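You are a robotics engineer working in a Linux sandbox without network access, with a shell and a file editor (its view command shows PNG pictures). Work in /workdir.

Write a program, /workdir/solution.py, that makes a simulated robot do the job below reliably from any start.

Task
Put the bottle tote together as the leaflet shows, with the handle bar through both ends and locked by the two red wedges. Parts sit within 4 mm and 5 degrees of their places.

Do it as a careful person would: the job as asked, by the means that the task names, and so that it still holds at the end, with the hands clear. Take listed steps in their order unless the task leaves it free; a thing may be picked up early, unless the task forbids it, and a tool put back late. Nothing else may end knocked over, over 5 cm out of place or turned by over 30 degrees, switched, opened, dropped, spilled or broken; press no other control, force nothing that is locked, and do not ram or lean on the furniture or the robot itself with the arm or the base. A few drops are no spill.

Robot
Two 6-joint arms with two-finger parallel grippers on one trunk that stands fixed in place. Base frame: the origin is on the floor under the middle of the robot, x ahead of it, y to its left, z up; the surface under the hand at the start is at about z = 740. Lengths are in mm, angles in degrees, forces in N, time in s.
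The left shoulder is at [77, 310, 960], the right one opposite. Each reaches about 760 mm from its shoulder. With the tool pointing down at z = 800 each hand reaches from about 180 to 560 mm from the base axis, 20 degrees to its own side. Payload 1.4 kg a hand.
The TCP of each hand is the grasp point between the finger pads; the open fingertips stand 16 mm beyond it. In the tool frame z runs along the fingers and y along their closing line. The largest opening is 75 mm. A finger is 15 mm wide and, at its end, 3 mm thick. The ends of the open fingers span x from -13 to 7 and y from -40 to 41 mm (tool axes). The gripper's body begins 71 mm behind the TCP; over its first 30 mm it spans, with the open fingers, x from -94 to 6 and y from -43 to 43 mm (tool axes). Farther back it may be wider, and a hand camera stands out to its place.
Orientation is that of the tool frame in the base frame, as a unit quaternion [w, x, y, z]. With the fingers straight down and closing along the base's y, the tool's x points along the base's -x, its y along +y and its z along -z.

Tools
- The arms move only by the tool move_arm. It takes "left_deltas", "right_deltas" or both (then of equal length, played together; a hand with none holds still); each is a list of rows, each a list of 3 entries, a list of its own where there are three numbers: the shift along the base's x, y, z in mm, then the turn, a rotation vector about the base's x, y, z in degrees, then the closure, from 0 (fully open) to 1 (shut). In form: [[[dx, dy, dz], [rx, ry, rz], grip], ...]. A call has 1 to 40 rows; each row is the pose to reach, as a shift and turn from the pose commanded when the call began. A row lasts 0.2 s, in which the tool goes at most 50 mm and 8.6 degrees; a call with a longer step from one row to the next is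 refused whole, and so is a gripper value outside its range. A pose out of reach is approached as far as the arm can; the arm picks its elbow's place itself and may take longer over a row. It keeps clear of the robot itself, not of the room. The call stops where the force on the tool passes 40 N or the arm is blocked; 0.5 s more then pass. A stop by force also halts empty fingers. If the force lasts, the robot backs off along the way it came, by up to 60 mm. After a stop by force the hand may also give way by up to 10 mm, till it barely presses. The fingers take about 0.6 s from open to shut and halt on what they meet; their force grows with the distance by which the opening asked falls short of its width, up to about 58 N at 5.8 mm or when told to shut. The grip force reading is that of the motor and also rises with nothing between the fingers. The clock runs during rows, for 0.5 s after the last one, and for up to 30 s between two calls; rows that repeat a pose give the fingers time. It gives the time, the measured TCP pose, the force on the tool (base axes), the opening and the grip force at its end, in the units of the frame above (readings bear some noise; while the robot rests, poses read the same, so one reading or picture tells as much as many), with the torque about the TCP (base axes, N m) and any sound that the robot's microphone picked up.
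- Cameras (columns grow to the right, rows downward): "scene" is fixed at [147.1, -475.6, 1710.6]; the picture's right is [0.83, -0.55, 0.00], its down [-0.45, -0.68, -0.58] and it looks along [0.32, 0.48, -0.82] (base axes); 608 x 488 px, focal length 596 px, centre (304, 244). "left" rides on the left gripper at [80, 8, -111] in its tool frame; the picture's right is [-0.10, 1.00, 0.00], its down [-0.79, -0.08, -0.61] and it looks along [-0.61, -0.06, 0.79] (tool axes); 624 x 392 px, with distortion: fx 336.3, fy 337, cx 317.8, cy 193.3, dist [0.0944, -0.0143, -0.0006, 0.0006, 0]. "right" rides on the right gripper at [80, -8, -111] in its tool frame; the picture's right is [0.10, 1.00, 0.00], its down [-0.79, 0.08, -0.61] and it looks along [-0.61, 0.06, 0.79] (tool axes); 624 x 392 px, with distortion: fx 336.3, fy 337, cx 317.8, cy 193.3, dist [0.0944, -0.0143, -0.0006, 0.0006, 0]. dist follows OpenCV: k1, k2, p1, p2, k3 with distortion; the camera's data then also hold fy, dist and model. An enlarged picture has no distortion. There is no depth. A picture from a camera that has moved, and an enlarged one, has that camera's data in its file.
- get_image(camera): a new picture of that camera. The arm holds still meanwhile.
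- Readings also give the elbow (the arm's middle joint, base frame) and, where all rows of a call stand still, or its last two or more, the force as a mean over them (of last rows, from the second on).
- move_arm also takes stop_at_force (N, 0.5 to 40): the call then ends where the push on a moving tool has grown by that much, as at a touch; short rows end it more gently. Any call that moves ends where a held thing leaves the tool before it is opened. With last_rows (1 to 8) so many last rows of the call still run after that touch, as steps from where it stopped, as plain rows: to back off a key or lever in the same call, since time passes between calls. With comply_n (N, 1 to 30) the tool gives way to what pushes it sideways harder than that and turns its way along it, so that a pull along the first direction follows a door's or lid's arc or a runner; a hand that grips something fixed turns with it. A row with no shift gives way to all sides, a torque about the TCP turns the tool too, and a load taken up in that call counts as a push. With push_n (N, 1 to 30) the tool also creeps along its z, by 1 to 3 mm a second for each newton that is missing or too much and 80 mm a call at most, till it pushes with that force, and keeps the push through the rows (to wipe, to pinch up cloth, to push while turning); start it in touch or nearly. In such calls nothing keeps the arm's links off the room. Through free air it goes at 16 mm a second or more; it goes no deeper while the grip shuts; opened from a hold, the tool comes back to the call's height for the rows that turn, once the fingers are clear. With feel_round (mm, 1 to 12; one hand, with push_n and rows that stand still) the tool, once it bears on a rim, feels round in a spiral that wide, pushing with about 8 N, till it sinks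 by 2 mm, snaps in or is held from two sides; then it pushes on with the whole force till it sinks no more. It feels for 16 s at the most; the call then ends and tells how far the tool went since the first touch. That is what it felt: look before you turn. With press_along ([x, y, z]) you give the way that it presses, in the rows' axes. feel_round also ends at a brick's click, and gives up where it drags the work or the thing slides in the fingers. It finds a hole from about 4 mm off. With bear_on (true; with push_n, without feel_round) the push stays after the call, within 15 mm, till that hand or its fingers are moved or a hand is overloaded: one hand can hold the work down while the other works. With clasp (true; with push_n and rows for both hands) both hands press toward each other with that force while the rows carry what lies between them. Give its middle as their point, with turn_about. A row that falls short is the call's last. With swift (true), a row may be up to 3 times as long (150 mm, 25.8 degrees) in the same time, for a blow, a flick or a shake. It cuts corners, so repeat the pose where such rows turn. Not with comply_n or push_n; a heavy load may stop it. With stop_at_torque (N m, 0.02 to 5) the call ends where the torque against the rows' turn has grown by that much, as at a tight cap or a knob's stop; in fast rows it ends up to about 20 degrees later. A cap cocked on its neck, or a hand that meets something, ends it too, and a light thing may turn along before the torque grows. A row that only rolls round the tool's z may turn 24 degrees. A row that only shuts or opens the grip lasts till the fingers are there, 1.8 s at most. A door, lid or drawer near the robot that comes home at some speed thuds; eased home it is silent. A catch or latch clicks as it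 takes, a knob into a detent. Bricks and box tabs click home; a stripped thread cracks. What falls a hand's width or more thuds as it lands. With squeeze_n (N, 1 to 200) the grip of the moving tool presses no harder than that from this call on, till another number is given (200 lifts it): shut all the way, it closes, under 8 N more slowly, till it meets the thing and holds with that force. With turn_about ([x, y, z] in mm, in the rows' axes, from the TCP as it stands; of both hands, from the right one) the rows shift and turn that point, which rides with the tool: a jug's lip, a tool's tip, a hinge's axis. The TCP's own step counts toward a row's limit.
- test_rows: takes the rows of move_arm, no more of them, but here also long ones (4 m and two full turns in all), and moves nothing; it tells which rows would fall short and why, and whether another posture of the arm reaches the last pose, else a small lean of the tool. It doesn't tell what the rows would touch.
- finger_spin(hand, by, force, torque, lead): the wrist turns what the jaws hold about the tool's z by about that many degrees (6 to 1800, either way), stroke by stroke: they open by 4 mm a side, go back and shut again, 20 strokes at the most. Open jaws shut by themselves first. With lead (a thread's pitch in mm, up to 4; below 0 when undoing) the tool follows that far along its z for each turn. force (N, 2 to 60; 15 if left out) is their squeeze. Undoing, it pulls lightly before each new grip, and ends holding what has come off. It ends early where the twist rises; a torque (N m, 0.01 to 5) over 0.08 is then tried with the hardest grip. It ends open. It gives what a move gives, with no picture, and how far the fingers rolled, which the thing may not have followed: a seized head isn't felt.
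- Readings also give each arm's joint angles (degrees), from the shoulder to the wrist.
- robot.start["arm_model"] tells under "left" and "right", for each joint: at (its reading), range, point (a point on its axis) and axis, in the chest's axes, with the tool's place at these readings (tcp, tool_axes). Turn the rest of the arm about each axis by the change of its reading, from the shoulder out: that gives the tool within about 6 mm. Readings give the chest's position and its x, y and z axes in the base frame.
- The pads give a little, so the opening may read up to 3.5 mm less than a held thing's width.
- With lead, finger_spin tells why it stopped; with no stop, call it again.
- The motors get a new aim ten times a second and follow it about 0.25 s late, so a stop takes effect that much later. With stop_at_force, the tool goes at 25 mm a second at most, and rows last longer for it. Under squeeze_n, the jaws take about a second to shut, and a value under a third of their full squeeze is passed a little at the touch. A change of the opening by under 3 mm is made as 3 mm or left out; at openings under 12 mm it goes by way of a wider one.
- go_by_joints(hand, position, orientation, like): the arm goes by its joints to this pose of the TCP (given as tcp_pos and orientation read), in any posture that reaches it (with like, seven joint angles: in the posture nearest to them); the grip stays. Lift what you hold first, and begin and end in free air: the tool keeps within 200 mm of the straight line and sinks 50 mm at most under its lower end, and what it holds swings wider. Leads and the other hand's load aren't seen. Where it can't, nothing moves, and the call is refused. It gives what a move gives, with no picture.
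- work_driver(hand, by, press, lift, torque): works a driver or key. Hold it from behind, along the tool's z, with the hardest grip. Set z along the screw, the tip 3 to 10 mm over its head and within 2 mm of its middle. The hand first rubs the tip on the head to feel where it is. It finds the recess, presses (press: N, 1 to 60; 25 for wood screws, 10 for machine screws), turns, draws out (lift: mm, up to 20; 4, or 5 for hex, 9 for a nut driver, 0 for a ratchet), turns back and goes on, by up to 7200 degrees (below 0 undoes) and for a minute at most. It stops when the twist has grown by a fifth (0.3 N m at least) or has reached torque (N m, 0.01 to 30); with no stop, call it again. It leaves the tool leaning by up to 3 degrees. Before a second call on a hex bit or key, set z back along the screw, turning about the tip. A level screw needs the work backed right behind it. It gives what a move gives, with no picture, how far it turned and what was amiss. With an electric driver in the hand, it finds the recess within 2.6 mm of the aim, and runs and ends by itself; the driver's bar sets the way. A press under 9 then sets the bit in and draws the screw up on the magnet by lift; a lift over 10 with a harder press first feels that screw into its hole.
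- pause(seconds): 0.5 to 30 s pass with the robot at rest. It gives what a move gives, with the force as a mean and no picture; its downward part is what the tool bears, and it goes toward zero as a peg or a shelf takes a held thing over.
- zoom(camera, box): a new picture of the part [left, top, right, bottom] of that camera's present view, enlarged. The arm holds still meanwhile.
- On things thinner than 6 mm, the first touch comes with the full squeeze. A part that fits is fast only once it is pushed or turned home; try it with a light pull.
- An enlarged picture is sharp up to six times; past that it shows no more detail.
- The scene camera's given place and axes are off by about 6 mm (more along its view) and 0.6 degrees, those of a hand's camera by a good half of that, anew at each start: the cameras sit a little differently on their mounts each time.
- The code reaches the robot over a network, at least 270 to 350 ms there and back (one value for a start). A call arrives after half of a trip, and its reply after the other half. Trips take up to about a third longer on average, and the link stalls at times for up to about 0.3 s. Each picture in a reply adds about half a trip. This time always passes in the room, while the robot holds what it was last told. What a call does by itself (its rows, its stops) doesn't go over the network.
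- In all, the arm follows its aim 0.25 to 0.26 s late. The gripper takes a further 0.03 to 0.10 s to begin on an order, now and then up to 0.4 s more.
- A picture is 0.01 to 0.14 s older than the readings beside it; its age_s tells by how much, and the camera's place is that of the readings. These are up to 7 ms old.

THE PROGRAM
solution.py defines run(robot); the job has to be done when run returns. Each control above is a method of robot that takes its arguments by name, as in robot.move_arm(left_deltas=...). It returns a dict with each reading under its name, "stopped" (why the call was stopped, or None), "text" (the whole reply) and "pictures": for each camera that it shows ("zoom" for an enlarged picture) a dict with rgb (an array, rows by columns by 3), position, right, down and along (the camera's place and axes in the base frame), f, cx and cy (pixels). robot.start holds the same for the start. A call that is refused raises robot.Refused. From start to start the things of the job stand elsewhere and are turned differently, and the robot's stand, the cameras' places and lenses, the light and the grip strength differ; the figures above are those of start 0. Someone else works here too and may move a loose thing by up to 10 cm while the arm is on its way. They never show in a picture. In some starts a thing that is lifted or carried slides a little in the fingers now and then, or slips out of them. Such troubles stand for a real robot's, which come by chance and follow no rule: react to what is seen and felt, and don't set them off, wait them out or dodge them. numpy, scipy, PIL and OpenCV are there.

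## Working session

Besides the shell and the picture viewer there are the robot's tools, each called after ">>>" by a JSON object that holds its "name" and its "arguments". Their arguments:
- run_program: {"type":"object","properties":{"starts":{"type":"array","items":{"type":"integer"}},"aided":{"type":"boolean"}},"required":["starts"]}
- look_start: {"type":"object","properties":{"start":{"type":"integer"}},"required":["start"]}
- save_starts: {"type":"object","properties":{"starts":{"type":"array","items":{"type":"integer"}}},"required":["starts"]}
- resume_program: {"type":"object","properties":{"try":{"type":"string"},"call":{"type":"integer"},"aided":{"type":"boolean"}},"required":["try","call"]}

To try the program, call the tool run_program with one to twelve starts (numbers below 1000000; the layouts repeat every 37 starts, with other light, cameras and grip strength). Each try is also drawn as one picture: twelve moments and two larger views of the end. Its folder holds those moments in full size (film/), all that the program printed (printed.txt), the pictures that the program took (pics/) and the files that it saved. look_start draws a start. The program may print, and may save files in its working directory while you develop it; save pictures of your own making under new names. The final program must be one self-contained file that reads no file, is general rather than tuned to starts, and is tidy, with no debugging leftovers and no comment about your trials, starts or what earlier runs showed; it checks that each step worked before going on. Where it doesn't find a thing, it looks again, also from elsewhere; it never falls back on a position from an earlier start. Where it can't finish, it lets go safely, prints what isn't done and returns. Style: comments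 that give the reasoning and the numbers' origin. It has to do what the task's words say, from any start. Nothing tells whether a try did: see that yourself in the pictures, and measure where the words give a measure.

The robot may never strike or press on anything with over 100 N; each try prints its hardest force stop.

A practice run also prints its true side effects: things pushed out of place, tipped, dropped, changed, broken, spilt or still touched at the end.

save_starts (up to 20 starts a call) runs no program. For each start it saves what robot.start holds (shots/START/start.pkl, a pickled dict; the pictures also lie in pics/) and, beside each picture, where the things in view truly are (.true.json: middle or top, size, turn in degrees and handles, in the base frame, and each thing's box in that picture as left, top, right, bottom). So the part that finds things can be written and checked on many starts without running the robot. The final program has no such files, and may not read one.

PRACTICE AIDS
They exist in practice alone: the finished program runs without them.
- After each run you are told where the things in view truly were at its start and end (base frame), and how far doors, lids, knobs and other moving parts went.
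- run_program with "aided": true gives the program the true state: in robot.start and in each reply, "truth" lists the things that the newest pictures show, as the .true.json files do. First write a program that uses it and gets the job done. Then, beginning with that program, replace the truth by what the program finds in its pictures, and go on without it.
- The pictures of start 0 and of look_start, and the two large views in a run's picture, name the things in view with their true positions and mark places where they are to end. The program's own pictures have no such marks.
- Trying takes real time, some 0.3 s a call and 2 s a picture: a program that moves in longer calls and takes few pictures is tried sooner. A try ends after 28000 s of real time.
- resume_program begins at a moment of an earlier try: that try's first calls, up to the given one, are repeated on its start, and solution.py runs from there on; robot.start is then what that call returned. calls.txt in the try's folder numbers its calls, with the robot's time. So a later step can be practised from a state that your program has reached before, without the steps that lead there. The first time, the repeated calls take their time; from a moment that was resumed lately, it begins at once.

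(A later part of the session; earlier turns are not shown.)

```bash
cd /workdir && cat src/10_geom.py src/15_kit.py
```

```text
import copy
from collections import Counter
from contextlib import contextmanager
from functools import cached_property, reduce
from itertools import product

import cv2
import numpy as np
from numpy.linalg import inv
from scipy.linalg import block_diag, eigh
from scipy.sparse.csgraph import dijkstra
from scipy.spatial import ConvexHull
from scipy.spatial.transform import Rotation

# ---------------------------------------------------------------------------
# Poses and solids.  Lengths in mm, angles in degrees, poses as 4 x 4 matrices.
# ---------------------------------------------------------------------------

X, Y, Z = np.eye(3)
RANDOM = np.random.default_rng(0)


def unit(v):
    return v / np.maximum(np.linalg.norm(v, axis=-1, keepdims=True), 1e-12)


def pose(at=(0, 0, 0), turn=(0, 0, 0)):
    """A pose from a position and a rotation vector or matrix."""
    T = np.eye(4)
    turn = np.asarray(turn, float)
    T[:3, :3] = turn if turn.ndim == 2 else Rotation.from_rotvec(turn, degrees=True).as_matrix()
    T[:3, 3] = at
    return T


def apply(T, points):
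    return np.asarray(points, float) @ T[:3, :3].T + T[:3, 3]


def turn_of(T):
    return Rotation.from_matrix(T[:3, :3]).as_rotvec(degrees=True)


def moved(T, step, pivot=None):
    """T shifted by step[:3] and turned by step[3:] about pivot (its own origin by default)."""
    pivot = T[:3, 3] if pivot is None else np.asarray(pivot, float)
    return pose(pivot + step[:3], step[3:]) @ pose(-pivot) @ T


def shifted(T, by):
    return pose(by) @ T


def step_between(A, B, pivot=None):
    """The step for which moved(A, step, pivot) is B."""
    pivot = A[:3, 3] if pivot is None else np.asarray(pivot, float)
    D = B @ inv(A)
    return np.r_[apply(D, pivot) - pivot, turn_of(D)]


def between(A, B, count):
    """count evenly spaced poses on the straight way from A to B, B being the last."""
    step = step_between(A, B)
    return [moved(A, step * (k + 1) / count) for k in range(count)]


def box(xs, ys, zs):
    return np.array([(x, y, z) for x in xs for y in ys for z in zs], float)


def slab(outline, thickness):
    """A convex outline in the x-z plane, made into a plate."""
    return np.array([(x, y, z) for x, z in outline for y in (-thickness / 2, thickness / 2)], float)


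def both(*pieces, flip=(-1, 1, 1)):
    """The pieces and their mirror images."""
    return list(pieces) + [piece * flip for piece in pieces]


class Solid:
    """A union of convex pieces, each given by its corners, all of one material."""

    def __init__(self, pieces, material, outlined=True):
        self.pieces, self.material = pieces, material
        self.corners = np.vstack(pieces)
        self.centre = (self.corners.min(0) + self.corners.max(0)) / 2
        self.size = np.ptp(self.corners, axis=0)
        self.radius = np.linalg.norm(self.corners - self.centre, axis=1).max()
        faces = [np.unique(ConvexHull(piece).equations.round(6), axis=0) for piece in pieces]
        # Distances are reckoned from planes; those of a box around each piece keep them fair beyond sharp edges.
        boxes = [np.c_[np.r_[np.eye(3), -np.eye(3)], np.r_[-piece.max(0), piece.min(0)]].round(6) for piece in pieces]
        planes = [np.unique(np.vstack(pair) + 0.0, axis=0) for pair in zip(faces, boxes)]
        most = max(map(len, planes))
        self.planes = np.array([np.vstack([p] + [p[:1]] * (most - len(p))) for p in planes])
        lines = [line for piece, f in zip(pieces, faces) for line in self._hull_edges(piece, f)]
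        self.skin = np.unique(np.vstack([np.linspace(a, b, 2 + int(np.linalg.norm(b - a) / 9))
                                         for a, b, _ in lines]).round(1), axis=0)
        filling = self.centre + self.size * (RANDOM.random((3000, 3)) - 0.5)
        self.filling = filling[self.distance(filling) < -0.5]
        self.weight = self.size.prod() * len(self.filling) / len(filling) * 6e-6  # N, as wood of 0.6 g/cm3
        edges = [run for line in lines for run in self._creases(*line)] if outlined else []
        edges = np.unique(np.reshape(edges, (-1, 3, 3)).round(2), axis=0)
        self.edges, self.mitres = edges[:, :2], edges[:, 2]

    @staticmethod
    def _hull_edges(piece, faces):
        """Each edge's two ends and its mitre: how the edge would shift if both of its faces moved out by 1."""
        on = np.abs(piece @ faces[:, :3].T + faces[:, 3]) < 0.01
        piece, on = piece[on.sum(1) >= 3], on[on.sum(1) >= 3]
        return [[*sorted((piece[i], piece[j]), key=tuple), np.linalg.pinv(faces[on[i] & on[j], :3], 1e-3).sum(1)]
                for i in range(len(piece)) for j in range(i)
                if (on[i] & on[j]).sum() >= 2 and np.abs(piece[i] - piece[j]).max() > 0.01]

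    def _creases(self, a, b, mitre):
        """The stretches of a piece's edge that are edges of the whole solid, not seams in a face."""
        along = unit(b - a)
        u = unit(np.cross(along, (0.3, 0.5, 0.8)))
        angles = np.arange(24)[:, None] * np.pi / 12
        ring = 0.1 * (np.cos(angles) * u + np.sin(angles) * np.cross(along, u))
        stops = np.linspace(a, b, 2 + min(int(np.linalg.norm(b - a) * 2), 230))
        inside = (self.distance(((stops[1:] + stops[:-1]) / 2)[:, None] + ring) < 1e-4).sum(1)
        bounds = np.flatnonzero(np.diff(np.r_[0, ~np.isin(inside, (12, 24)), 0])).reshape(-1, 2)
        return [[*stops[run], mitre * (inside[run.sum() // 2] < 12)]  # a hollow edge has no mitre
                for run in bounds if np.linalg.norm(np.diff(stops[run], axis=0)) > 2]

    def distance(self, points):
        """How far points lie outside (at the least); negative inside."""
        heights = self.planes[..., :3] @ points.reshape(-1, 3).T + self.planes[..., 3:]
        return heights.max(1).min(0).reshape(points.shape[:-1])

    def hit(self, origin, rays):
        """For each ray, the multiple of it at which it enters the solid, and the normal there."""
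        normals = self.planes[..., :3]
        slope = (rays @ normals.reshape(-1, 3).T).reshape(len(rays), *normals.shape[:2]) + 1e-12
        reach = -(normals @ origin + self.planes[..., 3]) / slope
        entries = np.where(slope < 0, reach, -np.inf)
        enter, leave = entries.max(2), np.where(slope > 0, reach, np.inf).min(2)
        enter[(enter >= leave) | (enter <= 0)] = np.inf
        each, piece = np.arange(len(rays)), enter.argmin(1)
        return enter[each, piece], normals[piece, entries[each, piece].argmax(1)]


class Frame:
    """A pose in the world that may ride on another frame, as a held part rides on a hand."""

    def __init__(self, T=np.eye(4), parent=None, pivot=(0, 0, 0)):
        self.parent, self.local, self.pivot = parent, T, np.asarray(pivot, float)

    @property
    def T(self):
        return self.local if self.parent is None else self.parent.T @ self.local

    @T.setter
    def T(self, T):
        self.local = T if self.parent is None else inv(self.parent.T) @ T

    @property
    def centre(self):
        return apply(self.T, self.pivot)

    def ride_on(self, parent):
        T = self.T
        self.parent = parent
        self.T = T

    def rides_on(self, other):
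        return self is other or (self.parent is not None and self.parent.rides_on(other))


class Body(Frame):
    """A solid somewhere in the world."""

    def __init__(self, name, solid, T=np.eye(4), parent=None):
        super().__init__(T, parent, solid.centre)
        self.name, self.solid = name, solid
        self.lost = False  # whether its pose is in doubt, so that it has to be looked for


def cast(origin, rays, bodies):
    """What each ray meets first: depth, index of the body (-1: none) and normal."""
    depth, which, normal = np.full(len(rays), np.inf), np.full(len(rays), -1), np.zeros((len(rays), 3))
    directions = unit(rays)
    for index, body in enumerate(bodies):
        T = body.T
        to_body = apply(T, body.solid.centre) - origin
        near = np.flatnonzero(to_body @ to_body - (directions @ to_body) ** 2 < body.solid.radius ** 2)
        if len(near):
            reach, facing = body.solid.hit((origin - T[:3, 3]) @ T[:3, :3], rays[near] @ T[:3, :3])
            first = reach < depth[near]
            near = near[first]
            depth[near], which[near], normal[near] = reach[first], index, facing[first] @ T[:3, :3].T
    return depth, which, normal


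class Obstacles:
    """Solids at fixed poses, laid out for quick tests of how far other solids stay from them."""

    def __init__(self, placed):
        self.placed = placed
        most = max(solid.planes.shape[1] for solid, _ in placed)
        self.planes = np.concatenate([np.pad(solid.planes, ((0, 0), (0, most - solid.planes.shape[1]), (0, 0)), "edge")
                                      @ inv(T) for solid, T in placed])
        pieces = [apply(T, piece) for solid, T in placed for piece in solid.pieces]
        self.low, self.high = np.array([p.min(0) for p in pieces]), np.array([p.max(0) for p in pieces])
        self.skin = np.vstack([apply(T, solid.skin) for solid, T in placed]).T.copy()

    def gap(self, placed, enough):
        """The least distance of the placed solids from these, counted no farther than enough."""
        least = enough
        for solid, T in placed:
            corners = apply(T, solid.corners)
            low, high = corners.min(0) - least, corners.max(0) + least
            planes = self.planes[((self.low < high) & (self.high > low)).all(1)]
            if len(planes):
                planes = planes @ T
                least = min(least, (planes[..., :3] @ solid.skin.T + planes[..., 3:]).max(1).min())
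                near = self.skin[:, ((self.skin > low[:, None]) & (self.skin < high[:, None])).all(0)]
                if near.size:
                    least = min(least, solid.distance((near.T - T[:3, 3]) @ T[:3, :3]).min())
            if least < -3:
                break
        return least

    CELL, CORNER, CELLS = 3, np.array([-330, -600, -21]), np.array([250, 400, 100])  # a grid over the table

    @cached_property
    def _grid(self):
        grid = np.full(self.CELLS, 9, np.int8)
        for planes, low, high in zip(self.planes, self.low - 9, self.high + 9):
            low, high = (np.clip(np.ceil((end - self.CORNER) / self.CELL), 0, self.CELLS).astype(int) for end in (low, high))
            cells = tuple(map(slice, low, high))
            x, y, z = (start + self.CELL * index for start, index in zip(self.CORNER, np.ogrid[cells]))
            heights = reduce(np.maximum, (a * x + b * y + c * z + d for a, b, c, d in planes))
            grid[cells] = np.minimum(grid[cells], np.clip(heights, -9, 9).round())
        return grid

    def rough_gaps(self, points):
        """The distances of a great many points at once, to half a cell and up to 9 mm."""
        cells = np.clip((points - self.CORNER) / self.CELL + 0.5, 0, self.CELLS - 1).astype(np.int32)
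        return self._grid[cells[..., 0], cells[..., 1], cells[..., 2]]


# ---------------------------------------------------------------------------
# The kit, measured in enlarged pictures.  A part's x runs along it, its y
# through its thickness, and its origin is the middle of its lower edge.  The
# world's origin is on the board under the middle of the tote's floor, with
# axes like the robot's.  Every joint has 1.5 mm of play.
# ---------------------------------------------------------------------------

END = Solid([box((-55, 55), (-6, 6), (0, 8)), box((-85, 85), (-6, 6), (8, 68)),
             box((-62.25, 62.25), (-6, 6), (68, 88)), slab([(-50, 88), (50, 88), (28, 150), (-28, 150)], 12),
             slab([(-28, 174), (28, 174), (28, 179), (20, 187), (-20, 187), (-28, 179)], 12)]
            + both(box((73.75, 85), (-6, 6), (68, 88)), box((11, 28), (-6, 6), (150, 174))), "cherry")
LONG = Solid([box((-87, 87), (-4, 4), (0, 41))] + both(box((4.75, 87), (-4, 4), (41, 76))), "pine")
SHORT = Solid([box((-61.5, 61.5), (-4, 4), (34, 68))] + both(box((4.75, 61.5), (-4, 4), (0, 34))), "pine")
RAIL = Solid([box((-115, 115), (-5, 5), (20, 40)), box((-87.25, 87.25), (-5, 5), (0, 20))]
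             + both(box((100.75, 115), (-5, 5), (0, 20))), "walnut")
BAR = Solid([box((-100, 100), (-10, 10), (0, 22))]
            + both(np.vstack([box((113.5, 125), (-10, 10), (0, 22)), box((128,), (-7, 7), (3, 19))]),
                   *both(box((100, 113.5), (4.25, 10), (0, 22)), flip=(1, -1, 1))), "pine")
WEDGE = Solid([slab([(-11, 30), (11, 30), (11, 60), (7, 64), (-7, 64), (-11, 60)], 12),
               box((-3.5, 3.5), (-6, 6), (0, 30))], "red")
# Notches as their x, the z of their two ends, and their width.
NOTCHES = {LONG: [(0, 41, 76, 9.5)], SHORT: [(0, 0, 34, 9.5)], RAIL: [(x, 0, 20, 13.5) for x in (-94, 94)]}

FLOOR = Solid([box((-85, 85), (-115, 115), (0, 10))]
              + both(box((-55.75, 55.75), (100.75, 115), (10, 18)), flip=(1, -1, 1))
              + both(box((55.75, 85), (-115, 115), (10, 18)), box((4.75, 55.75), (-87.25, 87.25), (10, 18))), "cherry")
BOARD = Solid([box((-105, 195), (-420, 420), (-15, 0))], "board")
TABLE = Solid([box((-330, 430), (-600, 600), (-45, -15))], "table", outlined=False)
# The leaflet's stand and the scrap pan behind the board, drawn large enough to hold them wherever they stand.
PROPS = Solid([np.vstack([box((220, 400), (-135, 355), (-15,)), box((355, 400), (-135, 355), (265,))]),
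               box((210, 320), (-345, -195), (-15, 16))], None, outlined=False)

ALONG_Y = (0, 0, -90)
STORED = {"far end": (END, pose((-15, 255, 0))), "near end": (END, pose((-15, 320, 0))),
          "long divider": (LONG, pose((30, -280, 0), ALONG_Y)), "short divider": (SHORT, pose((-25, 190, 0))),
          "rail 1": (RAIL, pose((-80, -280, 0), ALONG_Y)), "rail 2": (RAIL, pose((-25, -280, 0), ALONG_Y)),
          "bar": (BAR, pose((165, -280, 12), ALONG_Y)),
          "wedge 1": (WEDGE, pose((-70, 385, 3))), "wedge 2": (WEDGE, pose((0, 385, 3)))}


def holder(name):
    """The two strips between which a plate stands."""
    solid, T = STORED[name]
    inner = solid.size[1] / 2 + 1
    return [apply(T, strip) for strip in both(box((-45, 45), (inner, inner + 10), (0, 18)), flip=(1, -1, 1))]


HOLDERS = Solid([strip for name in list(STORED)[:6] for strip in holder(name)]
                + both(box((86, 101), (-60, 60), (0, 12))) + both(box((-50, 50), (116, 131), (0, 12)), flip=(1, -1, 1))
                + [box((143, 187), (y - 6, y + 6), (0, 12)) for y in (-210, -350)]
                + [box((-95, 25), (367, 403), (0, 33))], "oak")
```

```bash
cd /workdir && cat src/20_vision.py src/25_search.py
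```

```text
# ---------------------------------------------------------------------------
# Seeing.  The edges of the modelled bodies are projected into the pictures and
# the poses of cameras and parts are adjusted till they lie on the real edges.
# ---------------------------------------------------------------------------

# Hue of each material as (log red/green, log blue/green), which shading and shadows
# hardly change, and how far it strays.
HUES = {"cherry": (0.69, -0.51, 0.23), "walnut": (0.34, -0.26, 0.17), "pine": (0.26, -0.47, 0.17),
        "red": (1.1, -0.43, 0.3), "oak": (0.39, -0.51, 0.17), "board": (0.03, -0.06, 0.17),
        "table": (-0.2, -0.29, 0.15), "robot": (0.03, -0.07, 0.17), None: (0.15, -0.2, 0.65)}


def hue(rgb):
    # The offset keeps the grain of dark pixels from turning into colour; the square undoes the cameras'
    # flattening of bright tones.
    logs = np.log(rgb + 8.0) + 0.65 * (rgb / 255) ** 2
    return logs[..., (0, 2)] - logs[..., 1:2]


def looks_of(bodies, which):
    return np.array([HUES[body.solid.material] for body in bodies] + [HUES[None]])[which]


class Camera(Frame):
    def __init__(self, name, T, parent=None, picture=None):
        super().__init__(T, parent)
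        self.name, self.tint = name, np.zeros(2)
        self.whole = picture and View(self, picture)

    def window(self, points):
        """The box of the picture's shape that takes in the points; None if their middle is out of sight."""
        view = self.whole
        pixels, depth = view.project(points)
        if depth.min() < 20 or not view.shows(pixels.mean(0), 10):
            return None
        low, high = np.clip(view.raw(pixels).min(0), 0, view.size), np.clip(view.raw(pixels).max(0), 0, view.size)
        half = view.size / 2 * np.clip(((high - low) / view.size).max(), 1 / 6, 1)  # sharp up to six times
        middle = np.clip((low + high) / 2, half, view.size - half)
        return [int(edge) for edge in np.r_[middle - half, middle + half]]


class View:
    """One picture of a camera.  Pixels are those of an ideal pinhole; the lens is undone on reading."""

    def __init__(self, camera, picture, screens=()):
        self.picture = picture
        self.screens = list(screens)  # the robot's own bodies, which may be in the way
        self.camera, self.f, self.fy = camera, picture["f"], picture.get("fy", picture["f"])
        self.middle = np.array([picture["cx"], picture["cy"]])
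        self.lens = picture.get("dist")
        self.rgb = cv2.GaussianBlur(picture["rgb"].astype(np.float32), (0, 0), 0.7)
        self.size = np.array(self.rgb.shape[1::-1])

    def frozen(self):
        """A copy that stays true when the robot moves on."""
        view = copy.copy(self)
        view.camera = Camera(self.camera.name, self.camera.T)
        view.camera.tint = self.camera.tint
        view.screens = [Body(body.name, body.solid, body.T) for body in self.screens]
        return view

    def project(self, points):
        seen = apply(inv(self.camera.T), points)
        return self.middle + self.f * seen[..., :2] / np.maximum(seen[..., 2:], 1e-6), seen[..., 2]

    def rays(self, pixels):
        """Directions of the pixels, scaled to a depth of one."""
        flat = (np.reshape(pixels, (-1, 2)) - self.middle) / self.f
        return np.c_[flat, np.ones(len(flat))] @ self.camera.T[:3, :3].T

    def raw(self, pixels):
        """Where the pixels lie in the picture as taken (OpenCV's lens model)."""
        if self.lens is None:
            return pixels
        x, y = np.moveaxis(np.clip((pixels - self.middle) / self.f, -1.3, 1.3), -1, 0)
        k1, k2, p1, p2, k3 = self.lens[:5]
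        r2 = x * x + y * y
        swell = 1 + r2 * (k1 + r2 * (k2 + r2 * k3))
        return self.middle + np.stack([self.f * (x * swell + 2 * p1 * x * y + p2 * (r2 + 2 * x * x)),
                                       self.fy * (y * swell + 2 * p2 * x * y + p1 * (r2 + 2 * y * y))], -1)

    def shows(self, pixels, border=4):
        raw = self.raw(pixels)
        return ((raw > border) & (raw < self.size - border)).all(-1)

    def colours(self, pixels):
        grid = (self.raw(pixels).reshape(len(pixels), -1, 2) - 0.5).astype(np.float32)
        return cv2.remap(self.rgb, grid, None, cv2.INTER_LINEAR,
                         borderMode=cv2.BORDER_REPLICATE).reshape(*pixels.shape[:-1], 3)


class Marks:
    """Short stretches of the bodies' edges that a view should show, and the edges found near them."""

    LENGTH = 22  # px: long enough to average out grain, short enough to stand a few degrees of turn
    KEPT = 6     # candidate edges per stretch
    EASING = 0.58  # mm: the radius to which the parts' edges are rounded, as measured in enlarged pictures

    def __init__(self, view, bodies, wanted):
        self.view, self.bodies = view, bodies + view.screens
        bodies = self.bodies
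        chosen = [body.solid.edges[:None if body in wanted else 0] for body in bodies]
        ends, edge = self._cut(np.concatenate([apply(body.T, edges) for body, edges in zip(bodies, chosen)]))
        owner = np.repeat(np.arange(len(bodies)), list(map(len, chosen)))[edge]
        mitre = np.concatenate([body.solid.mitres[:len(edges)] @ body.T[:3, :3].T for body, edges in zip(bodies, chosen)])[edge]
        pixels, depth = view.project(ends)
        span = pixels[:, 1] - pixels[:, 0]
        across = unit(span[:, ::-1] * (-1, 1))
        # Rays on both sides of a stretch, near both of its ends, tell whether it shows and between what.
        probes = (pixels.mean(1)[:, None, None] + np.array([-0.35, 0.35])[:, None, None] * span[:, None, None]
                  + np.array([-1.2, 1.2])[:, None] * across[:, None, None])
        reach, which, normal = cast(view.camera.T[:3, 3], view.rays(probes), bodies)
        reach, which, normal = reach.reshape(-1, 2, 2), which.reshape(-1, 2, 2), normal.reshape(-1, 2, 2, 3)
        own_depth = depth @ np.array([[0.85, 0.15], [0.15, 0.85]])
        slack = (1 + 5 * own_depth / view.f)[..., None]
        gap = reach - own_depth[..., None]
        shown = ((gap > -slack).all((1, 2)) & ((gap < slack) & (which == owner[:, None, None])).any(2).all(1)
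                 & (which[:, 0] == which[:, 1]).all(1))
        # Between like faces of one material there is next to nothing to see.
        looks = looks_of(bodies, which[:, 0])
        alike = (looks[:, 0] == looks[:, 1]).all(1)
        shown &= ~(alike & ((normal[:, 0, 0] * normal[:, 0, 1]).sum(1) > 0.9))
        self.owner, self.point, self.looks = owner[shown], ends.mean(1)[shown], looks[shown]
        self.pixel, self.span, self.across = pixels.mean(1)[shown], span[shown], across[shown]
        self.depth, self.alike = depth.mean(1)[shown], alike[shown]
        # push: px across the stretch per mm of its shift in the world.
        flat = (self.pixel - view.middle) / view.f
        self.push = np.c_[self.across, -(self.across * flat).sum(1)] @ view.camera.T[:3, :3].T * (view.f / self.depth)[:, None]
        self.scale = np.linalg.norm(self.push, axis=1)
        # A rounded edge shows where the line of sight grazes it or, between two visible faces, at its middle.
        mitre = mitre[shown]
        out = (mitre * unit(self.push)).sum(1)
        seen = np.where(np.abs(out) > 1, np.sign(out), (unit(mitre) * unit(self.push)).sum(1))
        self.pixel += self.across * (self.EASING * (seen - out) * self.scale)[:, None]

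    def _cut(self, edges):
        pixels, depth = self.view.project(edges)
        length = np.linalg.norm(edges[:, 1] - edges[:, 0], axis=1)
        apparent = np.where(depth.min(1) > 30, np.linalg.norm(pixels[:, 1] - pixels[:, 0], axis=1), 1e4)
        count = np.clip(np.round(apparent / self.LENGTH), 1, np.maximum(length // 3, 1)).astype(int)
        edge = np.repeat(np.arange(len(edges)), count)
        start = np.arange(len(edge)) - np.repeat(np.cumsum(count) - count, count)
        share = (start[:, None] + np.array([0.06, 0.94])) / count[edge, None]
        ends = edges[edge, :1] + share[..., None] * (edges[edge, 1:] - edges[edge, :1])
        pixels, depth = self.view.project(ends)
        kept = self.view.shows(pixels).all(1) & (depth > 30).all(1) & (np.linalg.norm(pixels[:, 1] - pixels[:, 0], axis=1) > 4)
        return ends[kept], edge[kept]

    def slopes(self, frames):
        """How far each stretch moves across itself (px) per mm and degree of each frame's step."""
        columns = []
        for frame in frames:
            carried = np.array([body.rides_on(frame) for body in self.bodies], float)[self.owner]
            sign = (carried - self.view.camera.rides_on(frame))[:, None]
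            columns += [sign * self.push, sign * np.radians(np.cross(self.point - frame.centre, self.push))]
        return np.hstack(columns)

    def search(self, radii):
        """Find the colour steps within so many px of each stretch, and rate them by contrast and hue."""
        offsets = np.arange(-radii.max() - 4, radii.max() + 5.0)
        pixels = (self.pixel[:, None, None] + offsets[:, None, None] * self.across[:, None, None]
                  + np.linspace(-0.45, 0.45, 9)[:, None] * self.span[:, None, None])
        profile = self.view.colours(pixels).mean(2)
        step = np.linalg.norm(profile[:, 2:] - profile[:, :-2], axis=2)
        before, here, after = step[:, 2:-4], step[:, 3:-3], step[:, 4:-2]
        sides = np.stack([profile[:, :-8] + profile[:, 1:-7] + profile[:, 2:-6],
                          profile[:, 6:-2] + profile[:, 7:-1] + profile[:, 8:]], 2) / 3
        contrast = here / (profile[:, 4:-4].mean(2) + 25)
        hues = hue(sides) - self.view.camera.tint
        astray = (np.linalg.norm(hues - self.looks[:, None, :, :2], axis=3) / self.looks[:, None, :, 2]) ** 2
        merit = contrast ** 2 / (contrast ** 2 + 0.12 ** 2) / (1 + astray ** 2 / 2).prod(2)
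        merit *= (here > before) & (here >= after) & self.view.shows(pixels[:, 4:-4, 4], 3)
        merit *= np.abs(offsets[4:-4]) <= radii[:, None]
        place = offsets[4:-4] + np.clip((before - after) / (2 * (before - 2 * here + after) - 1e-9), -0.5, 0.5)
        best = np.argsort(-merit, axis=1)[:, :self.KEPT]
        self.sides = np.take_along_axis(sides, best[..., None, None], 1)
        return np.take_along_axis(place, best, 1), np.take_along_axis(merit, best, 1)


def agree(slopes, places, merits, spread, noise, tries):
    """The step of the frames on which most stretches agree, by trial of many guided guesses.

    A guess takes a few stretches one after another, draws for each one of the edges that are still
    possible, and narrows its own uncertainty by it (a Kalman update)."""
    count = len(spread)
    mean, cover = np.zeros((tries, count)), np.tile(spread, (tries, 1, 1))
    chance = merits.max(1) ** 2 / (merits.sum(1) + 0.3) + 1e-6
    each = np.arange(tries)
    for _ in range(2 * count + 4):
        # Of a handful of stretches, the one that is still least foreseeable tells the most.
        offer = RANDOM.choice(len(slopes), (tries, 3), p=chance / chance.sum())
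        doubt = ((slopes[offer] @ cover) * slopes[offer]).sum(2) / noise[offer] ** 2
        pick = offer[each, doubt.argmax(1)]
        row = slopes[pick]
        gain = (cover @ row[..., None])[..., 0]
        variance = (gain * row).sum(1) + noise[pick] ** 2
        miss = places[pick] - (row * mean).sum(1)[:, None]
        odds = np.c_[merits[pick] * np.exp(-miss ** 2 / (2 * variance[:, None])), np.full(tries, 0.04)]
        drawn = (odds.cumsum(1) < RANDOM.random((tries, 1)) * odds.sum(1, keepdims=True)).sum(1)
        taken = (drawn < miss.shape[1]) / variance
        mean += gain * (taken * miss[each, np.minimum(drawn, miss.shape[1] - 1)])[:, None]
        cover -= gain[:, :, None] * gain[:, None] * taken[:, None, None]
    mean[0] = 0

    def score(steps):
        miss = (places - (steps @ slopes.T)[..., None]) / noise[:, None]
        fit = (merits * np.maximum(1 - miss ** 2 / 4, 0)).max(2)
        return np.log1p(fit / 0.25).sum(1) - (steps @ inv(spread) * steps).sum(1)

    leaders = mean[np.argsort(-score(mean))[:8]]
    leaders = np.array([settle(slopes, places, merits, spread, noise, s, np.zeros(count))[0] for s in leaders])
    return leaders[score(leaders).argmax()]


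def settle(slopes, places, merits, spread, noise, step, expected):
    """Robust least squares on the nearest good edge of each stretch, starting from step."""
    stiffness = inv(spread)
    each = np.arange(len(slopes))
    for _ in range(6):
        miss = (places - (slopes @ step)[:, None]) / noise[:, None]
        trust = merits / (merits + 0.15) * np.maximum(1 - miss ** 2 / 9, 0) ** 2
        best = trust.argmax(1)
        # Neighbouring stretches err together, so each counts as a third of a measurement.
        weighted = slopes.T * trust[each, best] / (3 * noise ** 2)
        cover = inv(weighted @ slopes + stiffness)
        step = cover @ (weighted @ places[each, best] + stiffness @ expected)
    return step, cover, trust[each, best], best


def doubt(mm, degrees):
    """Covariance of a pose that is good to so many mm and degrees (one number or one per axis)."""
    return np.diag(np.r_[np.broadcast_to(mm, 3), np.broadcast_to(degrees, 3)].astype(float) ** 2)


def doubt_about(T, cover, pivot):
    """A covariance that is given in the axes of T and about its origin, for steps about pivot instead."""
    R = T[:3, :3]
    carry = np.block([[R, np.radians(np.cross(R.T, pivot - T[:3, 3])).T], [np.zeros((3, 3)), R]])
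    return carry @ cover @ carry.T


def placement(picture):
    """The camera's pose in the robot's frame, as the picture's data give it."""
    axes = np.array([picture["right"], picture["down"], picture["along"]]).T
    return pose(picture["position"], Rotation.from_matrix(axes).as_matrix())


class Fit:
    """Adjusts the free frames ({frame: covariance}) till the wanted bodies' edges match the views."""

    def __init__(self, views, bodies, free, wanted=None, search=True, expected=None):
        self.frames = list(free)
        self.spread = block_diag(*free.values())
        self.views, self.bodies, self.wanted = views, bodies, bodies if wanted is None else wanted
        self.start = [(expected or {}).get(frame, frame.local) for frame in self.frames]
        self.cover, self.marks, self.trust = self.spread, [], []
        for coarse in ([True] if search else []) + [False, False]:
            self._improve(coarse)

    def _improve(self, coarse):
        self.marks = [m for m in (Marks(view, self.bodies, self.wanted) for view in self.views) if len(m.owner)]
        if not self.marks:
            return
        slopes, places, merits, noise = [], [], [], []
        for marks in self.marks:
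            slopes.append(marks.slopes(self.frames))
            wander = np.sqrt(((slopes[-1] @ self.spread) * slopes[-1]).sum(1))
            radii = np.clip(3 * wander * coarse + 3, 5, 110).round()
            place, merit = marks.search(radii)
            places.append(place)
            merits.append(merit)
            # Edges are found to half a pixel; the parts' eased corners blur them by a fifth of a mm.
            noise.append(np.hypot(1 + np.median(radii) / 100 if coarse else 0.5, 0.2 * marks.scale))
        slopes, places, merits, noise = (np.concatenate(a) for a in (slopes, places, merits, noise))
        step, expected = np.zeros(len(self.spread)), []
        for frame, start in zip(self.frames, self.start):
            expected.append(step_between(frame.T, frame.T @ inv(frame.local) @ start, frame.centre))
        if coarse:
            step = agree(slopes, places, merits, self.spread, noise, 300)
        else:
            step, self.cover, trust, best = settle(slopes, places, merits, self.spread, noise, step,
                                                   np.concatenate(expected))
            cuts = np.cumsum([len(m.owner) for m in self.marks])[:-1]
            self.trust, self.best = np.split(trust, cuts), np.split(best, cuts)
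        after = [inv(f.T @ inv(f.local)) @ moved(f.T, s, f.centre) for f, s in zip(self.frames, step.reshape(-1, 6))]
        for frame, local in zip(self.frames, after):
            frame.local = local

    def sought(self, bodies=None):
        """How many stretches of these bodies the views should show."""
        return sum(bodies is None or marks.bodies[i] in bodies for marks in self.marks for i in marks.owner)

    def support(self, bodies=None, camera=None):
        """How many stretches of these bodies were found where they belong, and their share of all."""
        found = [t[[bodies is None or m.bodies[i] in bodies for i in m.owner]] > 0.3
                 for m, t in zip(self.marks, self.trust) if camera in (None, m.view.camera)]
        found = np.concatenate(found + [np.zeros(0, bool)])
        return int(found.sum()), found.sum() / max(len(found), 1)

    def weakest(self, body):
        """The step of 1 mm for which the least share of the body's telling stretches was found, and that share.

        A rail that is misplaced along its length still matches with all its long edges; this shows it up."""
        arms = apply(body.T, body.solid.skin) - body.centre
        motions = np.concatenate([np.c_[np.tile(axis, (len(arms), 1)), np.radians(np.cross(arms, axis))] for axis in np.eye(3)])
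        metric = motions.T @ motions / len(arms)
        sought, found = metric.copy(), metric.copy()  # what no stretch tells of gets the benefit of the doubt
        for marks, trust in zip(self.marks, self.trust):
            own = np.array([marks.bodies[i] is body for i in marks.owner])
            slopes = (marks.slopes([body]) / marks.scale[:, None] * np.where(marks.alike, 0.5, 1)[:, None])[own]
            sought += slopes.T @ slopes
            found += slopes.T * (trust[own] > 0.3) @ slopes
        shares, steps = eigh(found, sought)
        return steps[:, 0] / np.sqrt(steps[:, 0] @ metric @ steps[:, 0]), shares[0]

    def learn_tints(self):
        """Each camera has a colour cast of its own; the faces beside the edges that were found give it."""
        for marks, trust, best in zip(self.marks, self.trust, self.best):
            sides = marks.sides[np.arange(len(best)), best]
            known = (trust > 0.3)[:, None] & (marks.looks[..., 2] < 0.25) & (sides.mean(2) > 50)
            if known.sum() > 60:
                camera = marks.view.camera
                camera.tint = (camera.tint + np.median((hue(sides) - marks.looks[..., :2])[known], axis=0)) / 2

    def doubt_of(self, frame):
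        at = 6 * self.frames.index(frame)
        return self.cover[at:at + 6, at:at + 6]


def seek(part, spread, views, bodies, loose=None, thorough=False):
    """Fit a part, while the loose frames ({frame: covariance}) give way.  As long as its edges don't bear the
    result out, search on: more widely, along the direction that is least borne out, and with the part turned over."""
    loose = loose or {}
    starts, believed = {frame: frame.local for frame in [*loose, part]}, part.T

    def attempt(T, spread):
        for frame, local in starts.items():
            frame.local = local
        part.T = T
        fit = Fit(views, bodies, {**loose, part: spread}, None if loose else [part])
        # An edge that is missed tells as much against a pose as one that is found tells for it.
        fit.score = 2 * fit.support([part])[0] - fit.sought([part]) - np.linalg.norm(step_between(believed, part.T)) ** 0.5
        fit.poses, fit.pose = {frame: frame.local for frame in starts}, part.T
        fit.weak_way, weakest = fit.weakest(part)
        fit.doubtful = weakest < 0.6 or fit.support([part])[1] < 0.8
        return fit

    best = attempt(believed, spread)
    for stage in ("wider", "lengthwise", "weak way", "over"):
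        if best.doubtful or thorough and stage == "lengthwise":
            T, middle, near = best.pose, apply(best.pose, part.pivot), doubt(2.5, 1.5)
            # A rail's end and notch look alike when it is off by 14 or 28 mm.
            shifts = np.outer((7, 14, 21, 28, 38), (1, -1)).ravel()
            trials = {"wider": [(believed, factor * spread) for factor in (6, 6, 20, 20)],
                      "lengthwise": [(shifted(T, mm * T[:3, 0]), near) for mm in shifts],
                      "weak way": [(moved(T, mm * best.weak_way, middle), near) for mm in shifts[:6]],
                      "over": [(moved(T, np.r_[0, 0, 0, 180 * T[:3, 0]], middle), near)]}
            rival = max((attempt(*trial) for trial in trials[stage]), key=lambda fit: fit.score)
            best = rival if rival.score > best.score + 2 else best
    for frame, local in best.poses.items():
        frame.local = local
    return best
# ---------------------------------------------------------------------------
# Searching by colour, for what may be too far from its expected place for the
# edges to lock on: the board at the start, and parts that lie about.
# ---------------------------------------------------------------------------

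UPRIGHTS = Rotation.create_group("O").as_matrix()  # the 24 ways of putting a box down


def hue_misfit(view, colours, looks):
    return (np.linalg.norm(hue(colours) - view.camera.tint - looks[..., :2], axis=-1) / looks[..., 2]) ** 2


def likely_stands(view, bodies, height):
    """Poses of the robot in the world at which the view's colours match the bodies as seen from above.

    The view's camera is still in the robot's frame; height is that of the board."""
    above = np.array([0, 0, 3000.0])
    rays = box(np.arange(-160, 250, 22), np.arange(-470, 480, 22), (0,)) - above
    reach, which, _ = cast(above, rays, bodies)
    points = above + reach[:, None] * rays
    looks = looks_of(bodies, which)
    places = box(np.arange(300, 700, 10), np.arange(-250, 260, 10), (height,))
    found = []
    for yaw in range(-24, 25, 3):
        pixels, _ = view.project(apply(pose(turn=Z * yaw), points) + places[:, None])
        score = (np.exp(-hue_misfit(view, view.colours(pixels), looks)) * view.shows(pixels)).sum(1)
        found.append((score.max(), yaw, places[score.argmax()]))
    return [inv(pose(place, Z * yaw)) for _, yaw, place in sorted(found, reverse=True)[:3]]


class Stains:
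    """Where a view shows a material that the known bodies don't account for."""

    GRID = 3  # px

    def __init__(self, view, bodies, material):
        self.view, bodies = view, bodies + view.screens
        self.pixels = np.stack(np.meshgrid(*(np.arange(0, n, self.GRID) + 1.5 for n in view.size)), -1)
        depth, which, _ = cast(view.camera.T[:3, 3], view.rays(self.pixels), bodies)
        self.depth = depth.reshape(self.pixels.shape[:2])
        looks = looks_of(bodies, which.reshape(self.depth.shape))
        colours = view.colours(self.pixels)
        sought = hue_misfit(view, colours, np.array(HUES[material]))
        # From 1 for the sought colour where another was expected, to -1 for any other colour.
        self.worth = np.clip(np.minimum(hue_misfit(view, colours, looks), 2.5) + 0.15 - 1.5 * sought, -1, 1)
        self.worth *= view.shows(self.pixels) & np.isfinite(self.depth) & (looks[..., 2] < 0.5)

    def at(self, points):
        pixels, depth = self.view.project(points)
        column, row = np.moveaxis(np.clip(pixels / self.GRID, 0, np.subtract(self.depth.shape[::-1], 1)).astype(int), -1, 0)
        return self.worth[row, column] * (depth > 30) * (depth < self.depth[row, column] + 6)

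    def draw(self, count):
        """Points that could be what stains the view, at up to 100 mm before the known surfaces."""
        chance = cv2.erode(np.maximum(self.worth, 0), np.ones((2, 2))).ravel() ** 2 + 1e-9
        drawn = RANDOM.choice(len(chance), count, p=chance / chance.sum())
        depth = np.minimum(self.depth.ravel()[drawn], 3000) - 100 * RANDOM.random(count) ** 2
        return self.view.camera.T[:3, 3] + depth[:, None] * self.view.rays(self.pixels.reshape(-1, 2)[drawn])


def likely_poses(solid, views, bodies):
    """Poses at which the solid fills the stains of all the views, by breeding from the best of many guesses."""
    stains = [Stains(view, bodies, solid.material) for view in views]
    inside = solid.filling[:120] - solid.centre
    surfaces = [body for body in bodies if body.solid in (TABLE, BOARD, FLOOR)]

    def ranked(turns, centres):
        points = inside @ turns.transpose(0, 2, 1) + centres[:, None]
        sunk = sum(body.solid.distance(apply(inv(body.T), points[:, :30])) < -2 for body in surfaces)
        score = sum(stain.at(points).mean(1) for stain in stains) - len(stains) * (sunk + (points[:, :30, 2] < -40)).mean(1)
        order = np.argsort(-score)
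        return turns[order], centres[order], score[order]

    centres = np.vstack([stain.draw(6000 // len(stains)) for stain in stains])
    count = len(centres)
    turns = (Rotation.from_rotvec(Z * RANDOM.uniform(0, 7, (count, 1))).as_matrix() @ UPRIGHTS[RANDOM.integers(24, size=count)])
    centres -= (turns @ inside[RANDOM.integers(len(inside), size=count), :, None])[..., 0]
    turns, centres, score = ranked(turns, centres)
    for kept in (400, 300, 200, 150, 100, 80, 60, 60, 60, 60, 60, 60):
        parents = RANDOM.integers(kept, size=2000)
        vigour = 10 ** RANDOM.uniform(-1.2, 0, (2000, 1))
        # A part looks much the same when it is turned over, so a share of the offspring is.
        flips = UPRIGHTS[RANDOM.integers(24, size=2000)]
        flips[RANDOM.random(2000) > 0.3] = np.eye(3)
        nudges = Rotation.from_rotvec(vigour * RANDOM.normal(size=(2000, 3)) * (10, 10, 20), degrees=True).as_matrix()
        turns, centres, score = ranked(
            np.concatenate([turns[:kept], nudges @ turns[parents] @ flips]),
            np.concatenate([centres[:kept], centres[parents] + vigour * RANDOM.normal(size=(2000, 3)) * (18, 18, 8)]))
    best = pose(centres[0], turns[0])
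    # Colour tells little about how a slim part is rolled, or which way up it is.
    rolled = [best @ pose(turn=roll * X) @ pose(-solid.centre) for roll in (0, 180, 30, 210, -30, 150, 90, 270, 60, 240, -60, 120)]
    return rolled if score[0] > 0.1 else []
```

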